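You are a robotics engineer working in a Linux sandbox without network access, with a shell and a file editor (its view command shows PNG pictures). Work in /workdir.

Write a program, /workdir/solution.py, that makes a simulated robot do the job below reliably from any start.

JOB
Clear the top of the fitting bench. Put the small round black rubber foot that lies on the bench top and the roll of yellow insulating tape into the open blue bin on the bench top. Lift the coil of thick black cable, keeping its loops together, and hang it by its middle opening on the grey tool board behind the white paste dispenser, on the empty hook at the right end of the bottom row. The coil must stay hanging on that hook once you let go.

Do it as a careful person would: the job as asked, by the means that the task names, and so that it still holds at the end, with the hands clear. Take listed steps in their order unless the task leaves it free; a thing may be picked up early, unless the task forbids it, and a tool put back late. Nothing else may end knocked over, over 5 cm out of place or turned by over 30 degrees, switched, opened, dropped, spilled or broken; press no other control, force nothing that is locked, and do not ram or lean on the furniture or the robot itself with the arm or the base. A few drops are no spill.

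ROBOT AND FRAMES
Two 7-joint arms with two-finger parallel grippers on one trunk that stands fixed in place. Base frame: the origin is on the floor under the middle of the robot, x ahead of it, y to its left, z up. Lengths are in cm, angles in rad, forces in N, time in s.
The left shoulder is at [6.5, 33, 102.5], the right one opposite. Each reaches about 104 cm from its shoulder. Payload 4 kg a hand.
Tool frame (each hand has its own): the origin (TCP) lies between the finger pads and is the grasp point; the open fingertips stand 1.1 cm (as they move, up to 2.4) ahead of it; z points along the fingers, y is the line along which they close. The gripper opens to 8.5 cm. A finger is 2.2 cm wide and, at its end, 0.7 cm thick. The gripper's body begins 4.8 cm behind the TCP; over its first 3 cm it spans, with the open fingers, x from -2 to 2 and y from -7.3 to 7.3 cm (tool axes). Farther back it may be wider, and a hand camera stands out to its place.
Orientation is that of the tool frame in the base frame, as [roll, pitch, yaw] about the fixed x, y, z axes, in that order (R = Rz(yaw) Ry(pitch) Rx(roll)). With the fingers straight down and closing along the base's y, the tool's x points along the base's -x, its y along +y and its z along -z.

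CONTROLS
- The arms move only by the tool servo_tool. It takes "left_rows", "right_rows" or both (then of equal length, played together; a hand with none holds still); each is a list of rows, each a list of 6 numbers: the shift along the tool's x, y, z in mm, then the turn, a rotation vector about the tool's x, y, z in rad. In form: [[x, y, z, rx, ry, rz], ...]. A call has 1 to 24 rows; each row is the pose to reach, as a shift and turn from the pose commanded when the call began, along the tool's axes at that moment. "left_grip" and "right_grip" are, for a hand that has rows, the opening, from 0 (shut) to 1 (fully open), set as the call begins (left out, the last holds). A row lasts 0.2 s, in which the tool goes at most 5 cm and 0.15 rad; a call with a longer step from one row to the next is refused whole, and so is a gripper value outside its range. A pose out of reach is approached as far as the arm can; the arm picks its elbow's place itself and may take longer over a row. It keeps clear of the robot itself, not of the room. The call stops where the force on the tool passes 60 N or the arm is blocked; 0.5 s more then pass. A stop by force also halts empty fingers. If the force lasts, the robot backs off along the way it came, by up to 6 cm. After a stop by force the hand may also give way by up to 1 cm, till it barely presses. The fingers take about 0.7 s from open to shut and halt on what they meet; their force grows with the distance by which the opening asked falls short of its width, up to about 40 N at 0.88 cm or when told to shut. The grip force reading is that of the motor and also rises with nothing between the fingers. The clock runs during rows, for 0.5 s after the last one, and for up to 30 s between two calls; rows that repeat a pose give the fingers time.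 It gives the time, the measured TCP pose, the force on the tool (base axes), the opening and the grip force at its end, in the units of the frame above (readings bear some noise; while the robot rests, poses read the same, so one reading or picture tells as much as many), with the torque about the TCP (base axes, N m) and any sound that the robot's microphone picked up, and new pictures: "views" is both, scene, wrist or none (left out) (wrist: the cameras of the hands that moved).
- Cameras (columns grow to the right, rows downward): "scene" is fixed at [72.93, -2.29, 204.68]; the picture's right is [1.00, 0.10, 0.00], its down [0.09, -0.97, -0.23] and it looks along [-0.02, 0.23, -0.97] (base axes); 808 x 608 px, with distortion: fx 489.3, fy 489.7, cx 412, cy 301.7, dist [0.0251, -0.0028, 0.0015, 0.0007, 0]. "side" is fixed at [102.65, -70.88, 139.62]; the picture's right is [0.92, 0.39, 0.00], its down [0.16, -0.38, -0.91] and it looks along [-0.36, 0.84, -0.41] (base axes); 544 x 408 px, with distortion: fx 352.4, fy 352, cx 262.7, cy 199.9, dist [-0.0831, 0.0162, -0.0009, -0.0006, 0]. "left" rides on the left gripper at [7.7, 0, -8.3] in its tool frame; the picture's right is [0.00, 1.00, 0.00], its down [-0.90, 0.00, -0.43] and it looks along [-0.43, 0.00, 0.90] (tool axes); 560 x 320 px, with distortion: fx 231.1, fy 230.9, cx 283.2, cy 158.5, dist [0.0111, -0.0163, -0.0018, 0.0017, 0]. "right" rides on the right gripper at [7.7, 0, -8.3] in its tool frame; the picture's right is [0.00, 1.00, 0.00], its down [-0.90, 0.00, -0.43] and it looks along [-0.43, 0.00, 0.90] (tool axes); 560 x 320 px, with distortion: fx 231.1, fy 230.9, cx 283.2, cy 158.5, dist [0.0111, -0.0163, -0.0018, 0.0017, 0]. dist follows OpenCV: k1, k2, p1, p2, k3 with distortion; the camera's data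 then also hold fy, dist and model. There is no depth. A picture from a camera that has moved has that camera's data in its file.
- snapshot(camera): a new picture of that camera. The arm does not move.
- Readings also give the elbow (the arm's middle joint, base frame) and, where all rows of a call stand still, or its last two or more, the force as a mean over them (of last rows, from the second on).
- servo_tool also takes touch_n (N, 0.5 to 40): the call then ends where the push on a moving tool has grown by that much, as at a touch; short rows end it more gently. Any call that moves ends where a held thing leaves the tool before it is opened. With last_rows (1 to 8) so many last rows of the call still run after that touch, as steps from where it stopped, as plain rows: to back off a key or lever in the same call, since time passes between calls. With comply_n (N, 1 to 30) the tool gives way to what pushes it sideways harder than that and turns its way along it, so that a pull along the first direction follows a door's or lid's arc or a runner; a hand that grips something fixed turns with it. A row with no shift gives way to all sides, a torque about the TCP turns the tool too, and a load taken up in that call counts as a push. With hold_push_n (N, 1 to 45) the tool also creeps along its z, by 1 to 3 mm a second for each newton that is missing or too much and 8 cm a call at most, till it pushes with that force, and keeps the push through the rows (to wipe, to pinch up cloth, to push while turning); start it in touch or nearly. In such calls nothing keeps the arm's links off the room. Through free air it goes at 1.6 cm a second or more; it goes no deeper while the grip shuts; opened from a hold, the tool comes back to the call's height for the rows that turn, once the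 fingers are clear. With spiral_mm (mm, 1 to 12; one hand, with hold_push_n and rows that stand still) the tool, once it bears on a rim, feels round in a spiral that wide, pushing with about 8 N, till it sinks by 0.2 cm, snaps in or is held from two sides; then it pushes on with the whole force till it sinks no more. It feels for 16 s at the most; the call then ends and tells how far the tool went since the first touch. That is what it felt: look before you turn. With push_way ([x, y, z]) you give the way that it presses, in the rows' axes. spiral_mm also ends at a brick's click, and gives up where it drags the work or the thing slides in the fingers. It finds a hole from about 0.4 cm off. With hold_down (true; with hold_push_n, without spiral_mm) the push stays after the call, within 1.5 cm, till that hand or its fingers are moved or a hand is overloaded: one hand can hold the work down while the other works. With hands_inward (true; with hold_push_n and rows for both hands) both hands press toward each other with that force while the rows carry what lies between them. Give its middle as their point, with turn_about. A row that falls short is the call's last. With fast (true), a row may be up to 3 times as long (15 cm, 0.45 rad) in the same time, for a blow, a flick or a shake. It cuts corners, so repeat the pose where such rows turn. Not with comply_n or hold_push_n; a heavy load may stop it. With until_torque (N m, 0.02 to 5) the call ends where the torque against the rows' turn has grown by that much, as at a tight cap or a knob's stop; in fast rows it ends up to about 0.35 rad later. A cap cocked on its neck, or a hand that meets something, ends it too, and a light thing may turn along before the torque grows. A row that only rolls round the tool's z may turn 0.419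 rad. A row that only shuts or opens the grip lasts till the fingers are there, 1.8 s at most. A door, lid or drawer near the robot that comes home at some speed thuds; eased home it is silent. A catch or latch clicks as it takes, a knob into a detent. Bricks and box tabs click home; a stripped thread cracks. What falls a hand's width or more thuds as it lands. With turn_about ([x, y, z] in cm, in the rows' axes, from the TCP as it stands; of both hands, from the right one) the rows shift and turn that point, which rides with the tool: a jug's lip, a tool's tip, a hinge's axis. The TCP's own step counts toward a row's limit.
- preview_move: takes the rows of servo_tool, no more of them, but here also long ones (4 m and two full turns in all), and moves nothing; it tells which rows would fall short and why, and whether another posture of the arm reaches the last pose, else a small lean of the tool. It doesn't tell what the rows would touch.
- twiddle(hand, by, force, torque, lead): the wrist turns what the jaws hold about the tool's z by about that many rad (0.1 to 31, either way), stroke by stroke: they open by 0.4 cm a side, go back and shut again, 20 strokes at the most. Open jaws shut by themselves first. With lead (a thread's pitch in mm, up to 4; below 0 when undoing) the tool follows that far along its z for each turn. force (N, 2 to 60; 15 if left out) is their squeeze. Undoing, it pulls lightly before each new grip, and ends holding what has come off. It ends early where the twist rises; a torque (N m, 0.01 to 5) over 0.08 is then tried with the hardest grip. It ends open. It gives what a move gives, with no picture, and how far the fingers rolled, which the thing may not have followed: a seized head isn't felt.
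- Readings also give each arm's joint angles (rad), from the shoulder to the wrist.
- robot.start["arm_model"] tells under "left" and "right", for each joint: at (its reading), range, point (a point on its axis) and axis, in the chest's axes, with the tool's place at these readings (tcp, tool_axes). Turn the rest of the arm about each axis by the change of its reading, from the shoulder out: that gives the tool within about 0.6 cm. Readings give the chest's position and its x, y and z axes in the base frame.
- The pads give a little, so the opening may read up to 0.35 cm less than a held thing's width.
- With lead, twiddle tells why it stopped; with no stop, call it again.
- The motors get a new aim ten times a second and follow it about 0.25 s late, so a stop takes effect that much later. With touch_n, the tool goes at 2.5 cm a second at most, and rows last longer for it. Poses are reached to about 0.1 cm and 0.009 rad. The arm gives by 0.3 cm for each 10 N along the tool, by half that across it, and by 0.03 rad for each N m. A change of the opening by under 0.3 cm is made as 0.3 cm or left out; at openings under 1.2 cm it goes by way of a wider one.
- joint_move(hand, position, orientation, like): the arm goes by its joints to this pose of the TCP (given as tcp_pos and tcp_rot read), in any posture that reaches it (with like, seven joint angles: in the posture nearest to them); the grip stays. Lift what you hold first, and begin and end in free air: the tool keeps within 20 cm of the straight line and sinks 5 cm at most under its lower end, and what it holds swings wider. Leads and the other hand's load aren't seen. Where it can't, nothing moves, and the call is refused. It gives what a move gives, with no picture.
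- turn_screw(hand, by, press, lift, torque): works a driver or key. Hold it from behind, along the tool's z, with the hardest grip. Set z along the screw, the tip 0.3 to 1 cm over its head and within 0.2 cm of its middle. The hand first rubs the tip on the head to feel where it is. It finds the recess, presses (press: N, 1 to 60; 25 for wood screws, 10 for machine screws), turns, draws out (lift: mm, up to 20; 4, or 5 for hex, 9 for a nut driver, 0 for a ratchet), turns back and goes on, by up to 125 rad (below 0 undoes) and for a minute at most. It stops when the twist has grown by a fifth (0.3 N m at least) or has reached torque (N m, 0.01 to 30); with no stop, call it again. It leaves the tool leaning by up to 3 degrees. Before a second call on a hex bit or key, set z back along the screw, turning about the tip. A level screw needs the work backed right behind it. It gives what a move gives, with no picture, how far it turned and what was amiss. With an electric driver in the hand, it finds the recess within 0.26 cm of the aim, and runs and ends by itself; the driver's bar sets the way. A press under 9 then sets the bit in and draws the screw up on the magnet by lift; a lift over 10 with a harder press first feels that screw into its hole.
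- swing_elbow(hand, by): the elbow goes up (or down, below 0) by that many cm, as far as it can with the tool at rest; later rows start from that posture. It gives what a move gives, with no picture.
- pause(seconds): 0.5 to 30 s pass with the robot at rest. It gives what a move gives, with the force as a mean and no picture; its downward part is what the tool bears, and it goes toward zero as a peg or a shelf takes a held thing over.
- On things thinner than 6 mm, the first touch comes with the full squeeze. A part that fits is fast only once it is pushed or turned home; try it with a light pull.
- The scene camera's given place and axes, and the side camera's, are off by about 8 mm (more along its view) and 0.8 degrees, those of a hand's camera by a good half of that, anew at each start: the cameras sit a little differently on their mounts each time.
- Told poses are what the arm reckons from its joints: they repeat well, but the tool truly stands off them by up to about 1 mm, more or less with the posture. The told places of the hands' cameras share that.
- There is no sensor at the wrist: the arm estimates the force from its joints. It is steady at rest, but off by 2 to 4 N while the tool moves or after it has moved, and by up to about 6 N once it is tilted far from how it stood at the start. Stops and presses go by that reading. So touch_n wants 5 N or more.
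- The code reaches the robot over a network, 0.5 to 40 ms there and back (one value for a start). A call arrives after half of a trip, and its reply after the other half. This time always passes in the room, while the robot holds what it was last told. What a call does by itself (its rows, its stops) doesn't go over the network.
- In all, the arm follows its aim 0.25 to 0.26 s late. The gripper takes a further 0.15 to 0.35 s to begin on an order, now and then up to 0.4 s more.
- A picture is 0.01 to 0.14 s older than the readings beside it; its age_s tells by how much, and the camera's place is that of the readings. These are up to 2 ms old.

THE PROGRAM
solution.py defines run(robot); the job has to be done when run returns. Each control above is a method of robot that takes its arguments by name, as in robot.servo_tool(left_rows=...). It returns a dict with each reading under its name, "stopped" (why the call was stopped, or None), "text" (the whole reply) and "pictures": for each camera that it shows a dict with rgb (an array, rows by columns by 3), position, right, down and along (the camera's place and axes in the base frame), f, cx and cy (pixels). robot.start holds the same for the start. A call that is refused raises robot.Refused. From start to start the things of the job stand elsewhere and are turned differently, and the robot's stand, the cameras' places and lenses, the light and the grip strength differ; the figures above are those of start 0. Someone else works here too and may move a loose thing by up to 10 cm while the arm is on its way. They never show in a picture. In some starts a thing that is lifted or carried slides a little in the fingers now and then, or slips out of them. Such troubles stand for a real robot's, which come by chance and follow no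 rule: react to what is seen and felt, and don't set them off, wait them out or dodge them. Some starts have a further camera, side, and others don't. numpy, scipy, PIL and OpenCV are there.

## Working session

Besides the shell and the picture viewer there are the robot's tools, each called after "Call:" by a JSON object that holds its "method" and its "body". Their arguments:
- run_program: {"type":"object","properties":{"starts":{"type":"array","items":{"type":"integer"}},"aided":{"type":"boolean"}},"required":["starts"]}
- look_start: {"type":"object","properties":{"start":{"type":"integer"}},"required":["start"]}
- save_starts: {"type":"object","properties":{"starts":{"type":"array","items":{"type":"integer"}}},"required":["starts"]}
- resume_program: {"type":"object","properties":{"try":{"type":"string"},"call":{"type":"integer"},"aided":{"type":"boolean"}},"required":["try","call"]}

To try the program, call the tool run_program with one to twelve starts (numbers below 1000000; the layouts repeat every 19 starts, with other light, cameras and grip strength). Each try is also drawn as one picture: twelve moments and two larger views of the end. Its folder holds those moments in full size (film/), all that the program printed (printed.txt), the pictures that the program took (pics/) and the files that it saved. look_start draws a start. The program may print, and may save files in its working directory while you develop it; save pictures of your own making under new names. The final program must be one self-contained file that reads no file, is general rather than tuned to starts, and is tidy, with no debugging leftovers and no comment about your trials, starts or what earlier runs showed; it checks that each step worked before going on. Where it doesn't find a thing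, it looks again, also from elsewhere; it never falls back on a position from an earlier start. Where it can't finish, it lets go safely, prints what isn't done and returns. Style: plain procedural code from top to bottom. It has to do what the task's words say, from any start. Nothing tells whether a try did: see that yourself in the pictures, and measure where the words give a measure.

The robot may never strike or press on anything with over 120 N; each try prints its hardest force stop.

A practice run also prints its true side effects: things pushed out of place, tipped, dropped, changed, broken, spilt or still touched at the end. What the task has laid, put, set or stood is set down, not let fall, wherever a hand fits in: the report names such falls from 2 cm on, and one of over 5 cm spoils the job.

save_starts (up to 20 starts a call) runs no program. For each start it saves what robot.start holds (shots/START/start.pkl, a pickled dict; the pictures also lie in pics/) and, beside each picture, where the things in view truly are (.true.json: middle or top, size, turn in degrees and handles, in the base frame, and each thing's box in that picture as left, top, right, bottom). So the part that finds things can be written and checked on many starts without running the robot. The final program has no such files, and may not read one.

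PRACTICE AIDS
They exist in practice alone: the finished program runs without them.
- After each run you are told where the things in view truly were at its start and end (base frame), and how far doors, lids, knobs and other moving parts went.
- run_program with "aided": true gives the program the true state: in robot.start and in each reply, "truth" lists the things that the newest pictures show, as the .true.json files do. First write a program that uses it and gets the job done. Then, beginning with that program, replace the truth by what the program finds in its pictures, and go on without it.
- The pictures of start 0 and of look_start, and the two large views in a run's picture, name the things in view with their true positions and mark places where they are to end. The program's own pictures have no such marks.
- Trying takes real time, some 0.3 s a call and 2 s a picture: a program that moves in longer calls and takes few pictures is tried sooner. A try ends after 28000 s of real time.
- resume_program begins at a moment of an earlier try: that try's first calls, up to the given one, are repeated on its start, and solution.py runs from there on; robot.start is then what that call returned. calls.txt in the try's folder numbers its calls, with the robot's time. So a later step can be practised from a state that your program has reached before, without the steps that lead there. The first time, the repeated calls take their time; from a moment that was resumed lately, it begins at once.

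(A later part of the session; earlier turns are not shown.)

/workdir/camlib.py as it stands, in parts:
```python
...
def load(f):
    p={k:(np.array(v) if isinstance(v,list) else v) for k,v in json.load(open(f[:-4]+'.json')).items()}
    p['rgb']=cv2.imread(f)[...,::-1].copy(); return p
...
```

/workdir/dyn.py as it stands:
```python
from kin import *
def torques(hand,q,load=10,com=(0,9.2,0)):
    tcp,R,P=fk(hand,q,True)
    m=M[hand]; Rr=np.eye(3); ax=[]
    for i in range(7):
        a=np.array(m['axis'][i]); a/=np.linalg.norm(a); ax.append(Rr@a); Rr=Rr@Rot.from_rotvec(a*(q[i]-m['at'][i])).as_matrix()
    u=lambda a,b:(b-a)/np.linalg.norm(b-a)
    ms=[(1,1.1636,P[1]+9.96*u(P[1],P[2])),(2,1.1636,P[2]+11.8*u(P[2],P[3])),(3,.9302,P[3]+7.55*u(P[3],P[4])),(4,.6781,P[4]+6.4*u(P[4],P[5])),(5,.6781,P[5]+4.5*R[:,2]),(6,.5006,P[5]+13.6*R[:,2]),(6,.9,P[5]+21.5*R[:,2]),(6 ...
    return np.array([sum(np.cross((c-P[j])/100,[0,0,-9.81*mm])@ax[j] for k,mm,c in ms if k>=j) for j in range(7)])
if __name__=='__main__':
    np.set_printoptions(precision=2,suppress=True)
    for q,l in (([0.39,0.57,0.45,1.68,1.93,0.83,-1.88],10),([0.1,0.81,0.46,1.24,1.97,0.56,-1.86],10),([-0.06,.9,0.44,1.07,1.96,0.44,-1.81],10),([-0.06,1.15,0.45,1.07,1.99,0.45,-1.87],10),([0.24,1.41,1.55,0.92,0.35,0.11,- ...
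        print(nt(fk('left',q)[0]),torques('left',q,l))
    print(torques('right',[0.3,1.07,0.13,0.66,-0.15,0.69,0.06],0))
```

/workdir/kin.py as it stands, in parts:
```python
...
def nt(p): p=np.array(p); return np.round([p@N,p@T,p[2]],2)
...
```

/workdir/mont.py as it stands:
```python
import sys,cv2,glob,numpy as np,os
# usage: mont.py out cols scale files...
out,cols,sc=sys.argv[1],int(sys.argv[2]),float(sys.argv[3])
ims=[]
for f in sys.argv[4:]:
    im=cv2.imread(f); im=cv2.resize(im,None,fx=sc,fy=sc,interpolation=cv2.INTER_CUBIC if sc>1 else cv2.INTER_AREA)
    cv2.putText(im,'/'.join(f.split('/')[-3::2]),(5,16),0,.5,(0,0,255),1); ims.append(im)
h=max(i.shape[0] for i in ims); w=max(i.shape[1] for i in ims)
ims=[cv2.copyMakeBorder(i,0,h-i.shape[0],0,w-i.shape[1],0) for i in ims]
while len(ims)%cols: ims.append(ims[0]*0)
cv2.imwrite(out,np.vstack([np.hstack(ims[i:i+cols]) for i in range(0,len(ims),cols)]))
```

```bash
cd /workdir; python mont.py v/sc_a.png 4 0.55 $(for i in 0 1 2 3 4 5 6 7 8 9 10 11; do echo shots/$i/pics/000_scene.png; done); python mont.py v/sc_b.png 4 0.55 $(for i in 12 13 14 15 16 17 18 19; do echo shots/$i/pics/000_scene.png; done); python - <<'E'
import pickle,json,numpy as np
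from kin import *
for s in range(20):
    th={t['name']:t for t in json.load(open(f'shots/{s}/pics/000_scene.true.json'))['things']}
    d=pickle.load(open(f'shots/{s}/start.pkl','rb'))
    g=lambda n:(nt(th[n]['centre'])[:2].round(1).tolist(),) if n in th else None
    c=th.get('tied cable coil')
    print(s,'foot',g('rubber foot'),'tape',g('insulating tape'),'bin',g('parts bin'),'coil',g('tied cable coil'),c and c['yaw'],d['pictures']['scene']['rgb'].shape, round(d['pictures']['scene']['f']),'side' in d['pictures'])
print(d.keys()); print({k:v for k,v in d['pictures']['scene'].items() if k!='rgb'})
E
```

```text
0 foot ([53.7, 35.3],) tape ([52.6, 46.5],) bin ([61.2, 74.0],) coil ([61.4, 11.0],) 135.0 (608, 808, 3) 489 True
1 foot ([54.9, 48.0],) tape ([53.5, 20.0],) bin ([61.2, 64.1],) coil ([60.5, -4.3],) -55.0 (608, 808, 3) 470 True
2 foot ([51.1, 39.5],) tape ([57.1, 25.6],) bin ([61.2, 64.1],) coil ([59.0, 2.0],) 43.0 (608, 808, 3) 566 True
3 foot ([51.9, 35.6],) tape ([53.7, 27.9],) bin ([61.2, 64.1],) coil ([61.9, 3.6],) -129.0 (608, 808, 3) 542 True
4 foot ([52.0, 33.5],) tape ([53.2, 25.5],) bin ([61.2, 64.1],) coil ([66.0, 4.8],) 127.0 (608, 808, 3) 597 True
5 foot ([54.5, 27.2],) tape ([53.2, 18.1],) bin ([61.2, 64.1],) coil ([61.4, 1.0],) 135.0 (608, 808, 3) 557 True
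6 foot ([51.3, 28.5],) tape ([56.2, 14.9],) bin ([61.2, 59.0],) coil ([82.0, 1.6],) -140.0 (608, 808, 3) 564 True
7 foot ([50.4, 44.6],) tape ([55.4, 35.0],) bin ([61.2, 69.0],) coil ([58.1, 2.4],) 43.0 (608, 808, 3) 574 True
8 foot ([51.5, 41.0],) tape ([54.7, 21.7],) bin ([61.2, 64.1],) coil ([61.4, -0.6],) 107.0 (608, 808, 3) 553 True
9 foot ([51.4, 45.2],) tape ([54.5, 21.8],) bin ([61.2, 64.1],) coil ([61.0, -0.8],) -27.0 (608, 808, 3) 549 True
10 foot ([50.6, 18.1],) tape ([53.8, 36.6],) bin ([61.2, 64.1],) coil ([74.6, 5.9],) -137.0 (608, 808, 3) 557 True
11 foot ([52.4, 35.8],) tape ([57.5, 26.0],) bin ([61.2, 64.1],) coil ([61.4, 1.0],) 135.0 (608, 808, 3) 595 True
12 foot ([58.6, 22.6],) tape ([52.4, 46.2],) bin ([61.2, 69.0],) coil ([61.3, 6.0],) 135.0 (608, 808, 3) 483 True
13 foot ([53.2, 41.5],) tape ([53.5, 20.0],) bin ([61.2, 64.1],) coil ([63.4, 2.7],) -42.0 (608, 808, 3) 554 True
14 foot ([50.9, 53.5],) tape ([56.9, 30.0],) bin ([61.2, 74.0],) coil ([61.4, 11.0],) 135.0 (608, 808, 3) 437 True
15 foot ([55.2, 43.7],) tape ([53.5, 20.0],) bin ([61.2, 64.1],) coil ([61.4, 1.0],) 135.0 (608, 808, 3) 531 True
16 foot ([51.4, 26.2],) tape ([57.4, 16.6],) bin ([61.2, 59.0],) coil ([76.6, 0.7],) 47.0 (608, 808, 3) 594 True
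17 foot ([54.0, 34.1],) tape ([51.8, 19.6],) bin ([61.2, 64.1],) coil ([61.0, 2.5],) -47.0 (608, 808, 3) 566 True
18 foot ([53.1, 32.2],) tape ([53.5, 20.0],) bin ([61.2, 64.1],) coil ([61.7, 0.9],) 40.0 (608, 808, 3) 606 True
19 foot ([53.7, 35.3],) tape ([52.6, 46.5],) bin ([61.2, 74.0],) coil ([61.3, 11.0],) 135.0 (608, 808, 3) 474 True
dict_keys(['stopped', 'text', 'time_s', 'left_tcp_pos', 'left_tcp_rot', 'left_ft_force', 'left_moment', 'left_width', 'left_grip_force', 'left_joint angles', 'left_elbow', 'right_tcp_pos', 'right_tcp_rot', 'right_ft_force', 'right_moment', 'right_width', 'right_grip_force', 'right_joint angles', 'right_elbow', 'chest position', 'chest axes', 'pictures', 'arm_model'])
{'position': array([ 77.24, -18.56, 206.62]), 'right': array([0.9601, 0.2797, 0.    ]), 'down': array([ 0.2599, -0.8923, -0.3691]), 'along': array([-0.1032,  0.3544, -0.9294]), 'f': 474.2, 'cx': 412.0, 'cy': 301.7, 'fy': 474.6, 'dist': array([ 0.0251, -0.0028,  0.0015,  0.0007,  0.    ]), 'model': 'radial', 'age_s': 0.042}
```

View /workdir/v/sc_a.png

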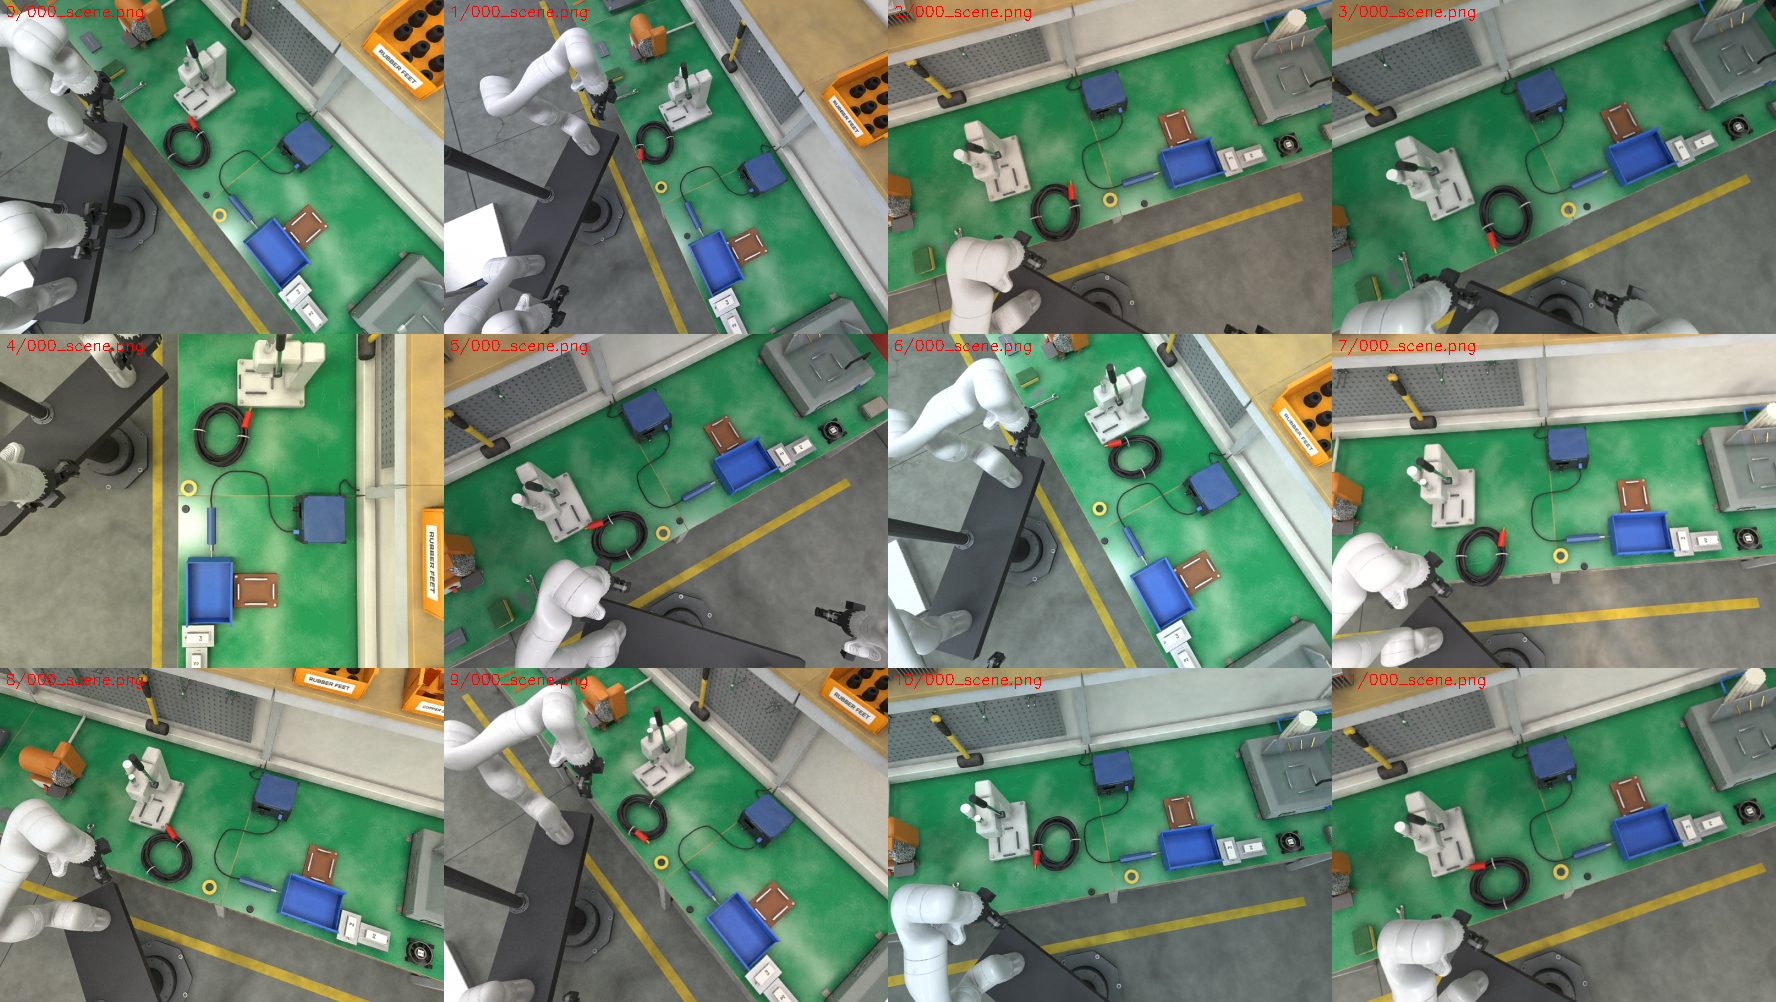

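```bash
cd /workdir; python plan1.py; python mont.py v/m17.png 2 1.4 runs/017_start1/pics/00[3456]_right.png; cat runs/017_start1/printed.txt | cut -c1-260
```

```text
19.4 foot
  b 5       -0.9,-5,53       -0.4,5,50       0.3,15,47       0.1,35,50      -0.1,30,50      -0.5,35,53               -
  b 3.5       -0.8,-5,50       -0.3,5,47       0.4,15,44       0.1,40,47      -0.1,45,50      -0.5,35,50      -1.0,40,53
  b 2       -0.7,-5,47       -0.2,5,44       0.5,15,41       0.2,15,44       0.1,30,44      -0.3,25,47      -0.9,40,50
  b 0       -0.6,-5,41        0.1,5,38      -0.1,30,38      -0.1,30,38      -0.4,30,41      -0.7,25,44      -1.1,35,47
19.4 tape
  b 5        -1.9,0,53       -0.8,5,53      -0.8,30,47      -0.8,35,53      -0.8,35,53               -               -
  b 3.5       -1.6,-5,53       -0.4,5,47       0.0,20,44       0.1,40,47      -0.5,40,50      -1.0,40,53      -1.2,30,53
  b 2      -1.5,-10,53       -0.3,5,44       0.1,20,41      -0.1,40,44      -0.5,45,47      -0.6,35,47      -1.1,35,50
  b 0      -1.3,-10,47       -0.3,5,41      -0.2,15,38      -0.5,15,41      -0.6,25,41      -0.9,25,44      -1.1,25,47
14.4 foot
  b 5      -0.1,-10,50        0.3,0,47       0.7,10,44       0.7,15,44       0.4,20,47       0.4,20,47       0.1,35,50
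  b 3.5      -0.1,-10,47       0.5,-5,44       1.0,10,41       1.0,30,41       0.6,40,44       0.5,35,44       0.1,40,47
  b 2      -0.2,-10,44       0.6,-5,41       1.1,10,38       1.0,20,38       0.6,15,41       0.5,25,41       0.1,30,44
  b 0      -0.3,-10,38        0.4,0,35       0.5,25,32       0.4,10,35       0.2,25,35      -0.1,30,38      -0.4,30,41
14.4 tape
  b 5      -1.2,-10,53      -0.8,10,41      -0.8,35,44      -0.8,35,53      -0.8,35,53      -0.8,35,53      -0.8,35,53
  b 3.5      -1.3,-10,53       0.2,-5,44       0.7,10,41       0.7,30,41       0.4,40,44       0.2,30,44      -0.2,45,50
  b 2      -1.3,-10,50       0.3,-5,41       0.9,10,38       0.8,25,38       0.4,20,41       0.3,30,41      -0.1,35,44
  b 0      -1.3,-10,47        0.1,0,35       0.4,20,32       0.1,20,35      -0.1,10,38      -0.3,25,38      -0.6,25,41
9.4 foot
  b 5      -0.1,-10,50       0.7,-5,44       0.7,10,44       0.7,15,44       0.7,15,44       0.7,15,44       0.5,20,44
  b 3.5      -0.1,-10,47       1.0,-5,38        1.5,0,38       1.5,15,38       1.5,15,38       1.0,40,41       1.0,30,41
  b 2      -0.2,-10,44       1.0,-5,38       1.5,10,32       1.5,10,35       1.4,20,35       1.1,10,38       0.8,30,38
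  b 0      -0.3,-10,38        0.7,0,32       1.1,10,29       0.8,25,29       0.7,10,32       0.4,10,35       0.2,25,35
9.4 tape
  b 5      -1.2,-10,53      -0.8,10,41      -0.8,35,44      -0.8,35,53      -0.8,35,53      -0.8,35,53      -0.8,35,53
  b 3.5      -1.3,-10,53      0.6,-10,41       0.7,15,38       0.7,30,41       0.7,30,41       0.7,30,41       0.4,40,44
  b 2      -1.3,-10,50      0.5,-10,38        1.3,0,35       1.3,20,35       1.3,20,35       0.8,25,38       0.3,35,41
  b 0      -1.3,-10,47      0.3,-10,35       1.0,10,29        0.8,5,32       0.5,15,32       0.3,10,35      -0.3,35,35
{'name': 'parts bin', 'centre': [88.6, -2.0, 82.8], 'size': [16.0, 24.0, 7.5], 'yaw': 45.0, 'tilt': 5, 'foot_top_z': [78.0, 87.6]} {'name': 'rubber foot', 'centre': [72.8, 4.9, 78.8], 'size': [3.2, 3.2, 1.6], 'yaw': -70.0, 'tilt': 0, 'foot_top_z': [78.0, 79.6]
jmove right t 7.2 p [ 49.97  39.03 104.98] z [ 0.42  0.07 -0.91] F [-1.34  0.64  0.7 ] M [-0.02  0.11  0.05] w 8.51 0.1 q [ 0.69  0.65  0.15  1.01 -0.12  1.04  0.05] stop None
move right t 9.3 p [55.1  58.16 99.98] z [ 0.54  0.19 -0.82] F [-0.78  0.35 -0.7 ] M [-0.03  0.25 -0.01] w 8.51 0.2 q [ 0.43  0.85  0.14  0.88 -0.19  0.82  0.15] stop None
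move right t 11.8 p [45.01 51.91 90.06] z [ 0.95  0.17 -0.26] F [-1.06  2.47  1.2 ] M [-0.15  0.23  0.25] w 8.51 0.0 q [-0.18  1.06 -0.68  2.01  0.23 -0.95  0.54] stop None
move right t 14.8 p [55.99 42.03 93.89] z [ 0.38  0.66 -0.64] F [-0.28 -0.42 -1.  ] M [-0.25  0.32 -0.07] w 8.51 0.2 q [ 0.63  1.06 -0.65  1.   -1.64 -1.28  1.39] stop None
```

View /workdir/v/m17.png

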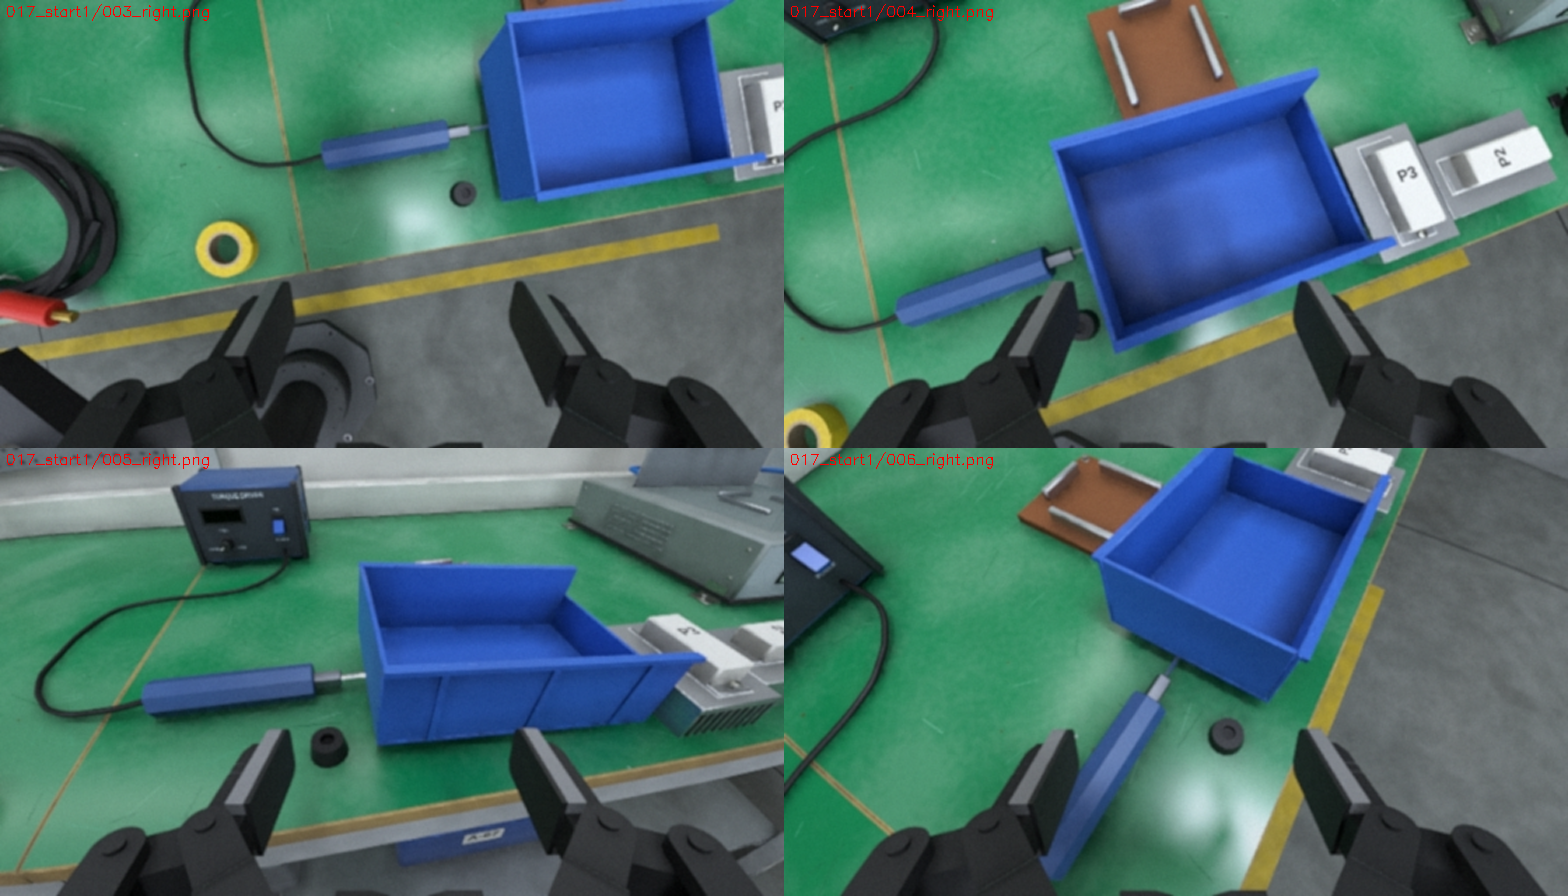

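```bash
cd /workdir; python - <<'E'
import glob,json
from camlib import *
for f in sorted(glob.glob('runs/00[2-8]*/pics/*_left.json')):
    p=json.load(open(f))
    if np.array(p['along'])@N>.5: print(f[:-5],nt(p['position']),nt(p['along']),nt(p['right']))
E
cat ex2.py | head -40; cat opt2.py | head -40
```

```text
runs/003_start0/pics/010_left [ 75.24  19.4  123.9 ] [ 0.97  0.   -0.24] [-0.  1. -0.]
runs/003_start0/pics/012_left [ 90.4   19.41 122.86] [ 0.97 -0.   -0.25] [0.01 1.   0.01]
runs/003_start0/pics/013_left [102.91  19.47 120.77] [ 0.94  0.   -0.33] [-0.  1. -0.]
runs/003_start0/pics/014_left [ 99.34  10.78 121.02] [ 0.9   0.27 -0.35] [-0.29  0.96  0.01]
runs/003_start0/pics/015_left [ 99.01  24.45 120.81] [ 0.94 -0.   -0.34] [ 0.  1. -0.]
runs/004_start0/pics/034_left [ 76.69  22.03 125.73] [ 0.9   0.   -0.44] [-0.  1. -0.]
runs/004_start0/pics/035_left [ 76.83  14.28 118.21] [0.9  0.43 0.01] [-0.02  0.01  1.  ]
runs/006_start0/pics/005_left [ 57.58   8.   129.59] [ 0.91  0.   -0.42] [-0.  1.  0.]
runs/006_start0/pics/008_left [ 94.95  23.46 120.81] [ 0.94  0.   -0.34] [-0.    1.    0.01]
runs/006_start0/pics/009_left [ 94.98  14.41 120.92] [ 0.94  0.   -0.34] [-0.  1. -0.]
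runs/006_start0/pics/023_left [ 80.35  21.26 125.55] [ 0.89 -0.23 -0.38] [-0.01  0.85 -0.53]
runs/006_start0/pics/024_left [ 96.23  20.23 125.78] [ 0.91 -0.22 -0.36] [-0.    0.86 -0.52]
runs/006_start0/pics/025_left [105.61  18.25 105.73] [ 0.82 -0.29 -0.49] [-0.11  0.76 -0.64]
runs/006_start0/pics/029_left [105.48  17.73 103.7 ] [ 0.83 -0.29 -0.48] [-0.1   0.76 -0.64]
runs/006_start0/pics/033_left [105.45  17.84 103.94] [ 0.83 -0.29 -0.48] [-0.11  0.76 -0.64]
runs/006_start0/pics/034_left [ 97.57  18.01 103.72] [ 0.83 -0.29 -0.48] [-0.1   0.76 -0.64]
runs/006_start0/pics/035_left [ 89.63  19.39 125.67] [ 0.9   0.   -0.43] [-0.  1.  0.]
runs/006_start0/pics/036_left [ 64.21  22.54 127.67] [ 0.74 -0.   -0.67] [ 0.  1. -0.]
runs/007_start0/pics/025_left [ 96.23  20.22 125.78] [ 0.91 -0.22 -0.36] [-0.    0.86 -0.52]
runs/008_start0/pics/026_left [ 96.19  20.19 126.01] [ 0.91 -0.22 -0.36] [-0.    0.86 -0.52]
def run(robot):
    note(robot.start); tr=truth(robot.start)
    hook=np.array(tr['bottom right middle tool board hook']['top']); hn,ht,hz=nt(hook)
    coil=np.array(tr['tied cable coil']['centre']); cn,ct,_=nt(coil)
    r=jmove(robot,'right',B(25,50,120),frame(-Z+.5*N,N),[0.6,0.3,0,1.3,0,1.,0])
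    r=jmove(robot,'left',B(55,ct+5,120),frame(-Z,N),[0,0.2,0,1.3,0,1.3,0])
    g=B(cn,ct+10.1,80.7)
    move(robot,'left',g+10*Z,frame(-Z,N),grip=0.8,views='wrist')
    r=note(robot.pause(seconds=1)); show('left','pause')
    move(robot,'left',g,frame(-Z,N),touch_n=10,views='wrist')
    grip(robot,'left',0); grip(robot,'left',0,views='wrist')
    r=move(robot,'left',g+15*Z,frame(-Z,N),views='both',step=2); print(truth(r).get('tied cable coil'))
    r=note(robot.pause(seconds=1)); show('left','pause')
    r=move(robot,'left',B(55,25,112),frame(-Z,N),views='both',step=2); print(truth(r).get('tied cable coil'))
    # right camera looks at it
    move(robot,'right',B(32,30,108),frame(N-.5*T+.4*Z,Z),views='wrist')
    for a in (0,-.7,-1.4,-2.1, 0.7, 1.4):
        Rz=Rot.from_rotvec(a*Z).as_matrix()
        c=B(55,15,112)
        move(robot,'left',c+Rz@(10*T),frame(-Z,Rz@N))
        r=robot.snapshot(camera='right'); print(truth(r).get('tied cable coil'))
    move(robot,'left',B(55,25,112),frame(-Z,N))
    move(robot,'right',B(25,50,120),frame(-Z+.5*N,N))
    r=move(robot,'left',B(85,22,118),frame(N,Z),views='both'); print(truth(r).get('tied cable coil'))
    r=move(robot,'left',B(85,22,118),frame(N,-T),views='both'); print(truth(r).get('tied cable coil'))
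    r=note(robot.pause(seconds=5)); show('left','pause')
    r=robot.snapshot(camera='side'); print(truth(r).get('tied cable coil'))
from dyn import *
from scipy.optimize import minimize
import sys
np.set_printoptions(precision=2,suppress=True,linewidth=190)
def rv(v): return Rot.from_rotvec(v).as_matrix()
SH=np.array([6,33,102.48])
def toolpose(ht,phi,beta,alpha,gam,roll,dz=3.0,nn=119.3):
    Rg=rv(roll*N)@rv(-gam*T)
    if (Rg@Z)@N*gam<0: Rg=rv(roll*N)@rv(gam*T)
    up=Rg@Z; rt=Rg@T; ax=Rg@N
    top=B(nn,ht,118+dz+2.0); C=top-10.4*up
    rad=np.cos(phi)*up-np.sin(phi)*rt; r=1/np.hypot(np.cos(phi)/10.4,np.sin(phi)/8.7)
    g=C+r*rad; y=-rad; x=np.cross(y,ax)
    R=np.column_stack([x,y,ax])@rv([alpha,0,0])@rv([0,beta,0])
    return g,R,C
def tau(g,R,C,psi,load=10):
    W=g-31*R[:,2]; d=np.linalg.norm(W-SH); u=(W-SH)/d
    over=max(0,d-72.5); d=min(d,72.5)
    a=(d*d+42.08**2-31.43**2)/(2*d); h=np.sqrt(42.08**2-a*a)
    s=np.cross(u,Z); s/=np.linalg.norm(s); v=np.cross(s,u)
    E=SH+a*u+h*(np.cos(psi)*v+np.sin(psi)*s)
    e=(E-SH)/42.08; f=(W-E)/np.linalg.norm(W-E); z=R[:,2]
    m=1.1636*(9.96+32.8)*e+.9302*(E-SH+7.55*f)+.6781*(E-SH+27.2*f)+.6781*(W-SH+4.5*z)+.5006*(W-SH+13.6*z)+.9*(W-SH+21.5*z)+load/9.81*(C-SH)
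    eh=e*[1,1,0]; eh/=np.linalg.norm(eh)
    return .0981*m@eh+5*over,d
if __name__=='__main__':
  rng=np.random.default_rng(0)
  for ht in (19.4,9.4):
    for bb,aa,gg in [(0,0,0),(0,0,90),(20,0,90),(30,0,90),(40,0,90),(45,0,90),(0,20,90),(0,30,90),(0,45,90),(30,20,90),(30,30,90),(20,20,90)]:
        bd=np.radians([(-270,270),(-bb,bb),(-aa,aa),(0,gg),(-25,25),(-150,150)])
        f=lambda v:tau(*toolpose(ht,*v[:5]),v[5])[0]
        r=min((minimize(f,rng.uniform(bd[:,0],bd[:,1]),bounds=bd) for _ in range(14)),key=lambda r:r.fun)
        g,R,C=toolpose(ht,*r.x[:5])
        print(ht,(bb,aa,gg),'tau %.1f'%r.fun,'phi,beta,alpha,gam,roll,psi',np.degrees(r.x).round(),'tcp',nt(g),'z',nt(R[:,2]),'d %.1f'%tau(g,R,C,r.x[5])[1])
```

```bash
cd /workdir; python mont.py v/mh.png 2 1.5 runs/006_start0/pics/005_left.png runs/003_start0/pics/010_left.png runs/006_start0/pics/009_left.png runs/014_start0/pics/023_left.png runs/014_start0/pics/035_left.png runs/016_start0/pics/$(ls runs/016_start0/pics | grep left.png | tail -2 | head -1); grep -E "^jmove|^move" runs/006_start0/printed.txt | head -8 | cut -c1-230; grep -E "^jmove|^move" runs/014_start0/printed.txt | tail -16 | cut -c1-230
```

```text
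jmove right t 5.3 p [ 24.98  55.01 118.01] z [ 0.52  0.   -0.86] F [-1.2  -1.91  1.5 ] M [-0.11  0.14 -0.03] w 8.51 0.1 q [-0.03  0.19 -0.04  1.36 -0.38  1.21  0.83] stop None
jmove left t 16.5 p [ 58.03   4.98 120.03] z [ 0.37  0.   -0.93] F [-1.84  0.14  0.  ] M [-0.12  0.3   0.06] w 8.51 0.0 q [ 0.46 -0.02  0.34  1.46  0.3   1.47 -0.9 ] stop None
move left t 19.6 p [ 65.97   8.03 121.96] z [1. 0. 0.] F [-1.34  2.05  1.9 ] M [-0.18 -0.11  0.65] w 8.51 0.0 q [ 0.55  0.14  0.04  2.22  1.77  1.38 -2.38] stop None
move left t 21.8 p [ 80.02  21.35 117.92] z [ 1.   -0.01  0.1 ] F [-0.99  2.26  2.  ] M [-0.33 -0.07  0.79] w 8.51 0.1 q [ 0.4   0.6   0.16  1.76  1.96  1.23 -2.47] stop None
move left t 24.3 p [104.02  23.57 114.01] z [ 1.  -0.   0.1] F [-1.41  0.14  1.9 ] M [-0.18 -0.04  0.5 ] w 8.51 0.1 q [ 0.06  0.98  0.21  1.1   2.05  0.85 -2.38] stop None
move left t 25.8 p [104.01  14.46 114.1 ] z [1.  0.  0.1] F [-2.4   0.71  1.7 ] M [-0.19 -0.11  0.47] w 8.51 0.0 q [-0.03  0.85  0.23  1.38  2.29  0.86 -2.64] stop None
move left t 27.9 p [ 85.04  19.44 118.01] z [ 1. -0.  0.] F [0.64 2.05 2.9 ] M [-0.13 -0.38  0.65] w 8.51 0.1 q [ 0.29  0.57  0.16  1.7   1.96  1.05 -2.4 ] stop None
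move left t 31.1 p [ 61.95  16.43 108.15] z [ 0.37  0.   -0.93] F [-1.77  0.21  0.8 ] M [-0.13  0.33  0.14] w 8.51 0.1 q [ 0.07  0.28 -0.19  1.48  0.4   1.2  -1.14] stop None
move left t 20.3 p [61.39 21.84 81.02] z [-0.   -0.34 -0.94] F [-0.35  0.49  1.2 ] M [-0.06  0.13  0.  ] w 6.43 0.1 q [ 0.57  1.09  0.87  1.17 -0.5   1.4  -0.59] stop None
move left t 25.4 p [61.42 21.98 91.  ] z [ 0.   -0.34 -0.94] F [-3.11  0.85 -9.7 ] M [-1.15  0.36 -0.08] w 4.19 38.5 q [ 0.57  0.97  0.9   1.06 -0.43  1.59 -0.6 ] stop None
move left t 26.9 p [61.4  21.62 93.27] z [-0.   -0.33 -0.94] F [-1.84 -0.   -0.4 ] M [-0.05  0.36 -0.03] w 6.37 0.0 q [ 0.56  0.94  0.9   1.04 -0.41  1.63 -0.61] stop None
move left t 28.2 p [61.39 24.78 85.62] z [ 0.   -0.34 -0.94] F [-3.25  0.42  0.9 ] M [-0.04  0.54 -0.09] w 6.37 0.1 q [ 0.56  1.08  0.88  0.99 -0.49  1.57 -0.66] stop None
move left t 30.9 p [61.29 23.08 81.03] z [ 0.   -0.34 -0.94] F [-0.57  0.85  2.  ] M [-0.04  0.23  0.1 ] w 6.37 0.1 q [ 0.57  1.11  0.86  1.11 -0.5   1.43 -0.62] stop None
move left t 35.9 p [61.44 23.23 90.99] z [ 0.   -0.33 -0.94] F [ -2.69  -0.99 -12.  ] M [-1.34  0.41 -0.15] w 4.51 38.1 q [ 0.56  0.99  0.9   1.   -0.44  1.62 -0.62] stop None
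move left t 41.9 p [ 57.65  24.03 101.24] z [ 0.48 -0.13 -0.87] F [ -1.06   1.06 -11.7 ] M [-0.22 -0.88  0.27] w 4.29 39.1 q [0.95 0.58 0.8  1.46 0.11 1.12 0.22] stop None
jmove left t 46.5 p [ 85.72  20.99 107.73] z [ 0.99  0.05 -0.14] F [-0.78  0.92 -8.7 ] M [-0.11 -0.86  0.33] w 4.29 39.7 q [ 0.88  1.11  1.37  1.76  2.3   0.13 -1.85] stop None
move left t 48.8 p [ 93.    17.8  109.91] z [ 0.89  0.16 -0.43] F [  0.42   1.13 -11.3 ] M [ 0.06 -0.76  0.4 ] w 4.29 39.9 q [ 0.47  0.69  0.95  1.54  2.86 -0.09 -1.9 ] stop None
move left t 52.6 p [103.47  17.23 109.96] z [ 0.9   0.13 -0.42] F [-1.13  0.42 -8.3 ] M [ 0.12 -1.    0.35] w 4.29 39.4 q [ 0.22  0.85  0.89  1.2   2.6  -0.23 -1.68] stop None
move left t 56.2 p [103.68  17.2  106.02] z [ 0.9   0.13 -0.42] F [-1.7   1.98 -8.9 ] M [ 0.14 -0.51  0.53] w 4.29 39.7 q [ 0.21  0.9   0.85  1.25  2.56 -0.14 -1.66] stop None
move left t 58.4 p [106.52  17.86 103.4 ] z [ 0.96  0.11 -0.25] F [ 0.85 -0.99 -0.4 ] M [-0.3  -0.17  0.44] w 4.19 37.0 q [ 0.22  1.04  0.89  1.26  2.46  0.12 -1.7 ] stop None
move left t 60.5 p [109.66  18.54 101.66] z [ 0.99  0.08 -0.08] F [4.24 0.28 6.  ] M [-0.43 -0.32  0.64] w 4.16 34.8 q [ 0.25  1.28  1.08  1.16  2.32  0.23 -1.84] stop None
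move left t 62.6 p [112.9   18.87 100.6 ] z [0.99 0.05 0.09] F [ 4.45 -0.35 15.2 ] M [-0.62 -0.17  0.81] w 4.13 33.6 q [ 0.21  1.54  1.37  0.96  1.68  0.24 -1.54] stop None
move left t 69.6 p [102.54  19.09  98.15] z [1.   0.05 0.07] F [-0.71  0.99  1.2 ] M [-0.05 -0.12  0.52] w 7.68 0.0 q [ 0.47  1.5   1.28  1.38  2.11  0.37 -1.95] stop None
move left t 71.7 p [ 88.04  21.42 112.13] z [ 1.    0.   -0.09] F [-0.71  0.85  0.1 ] M [-0.07  0.07  0.54] w 7.68 0.0 q [ 0.86  1.23  1.57  1.63  2.12 -0.07 -1.78] stop None
```

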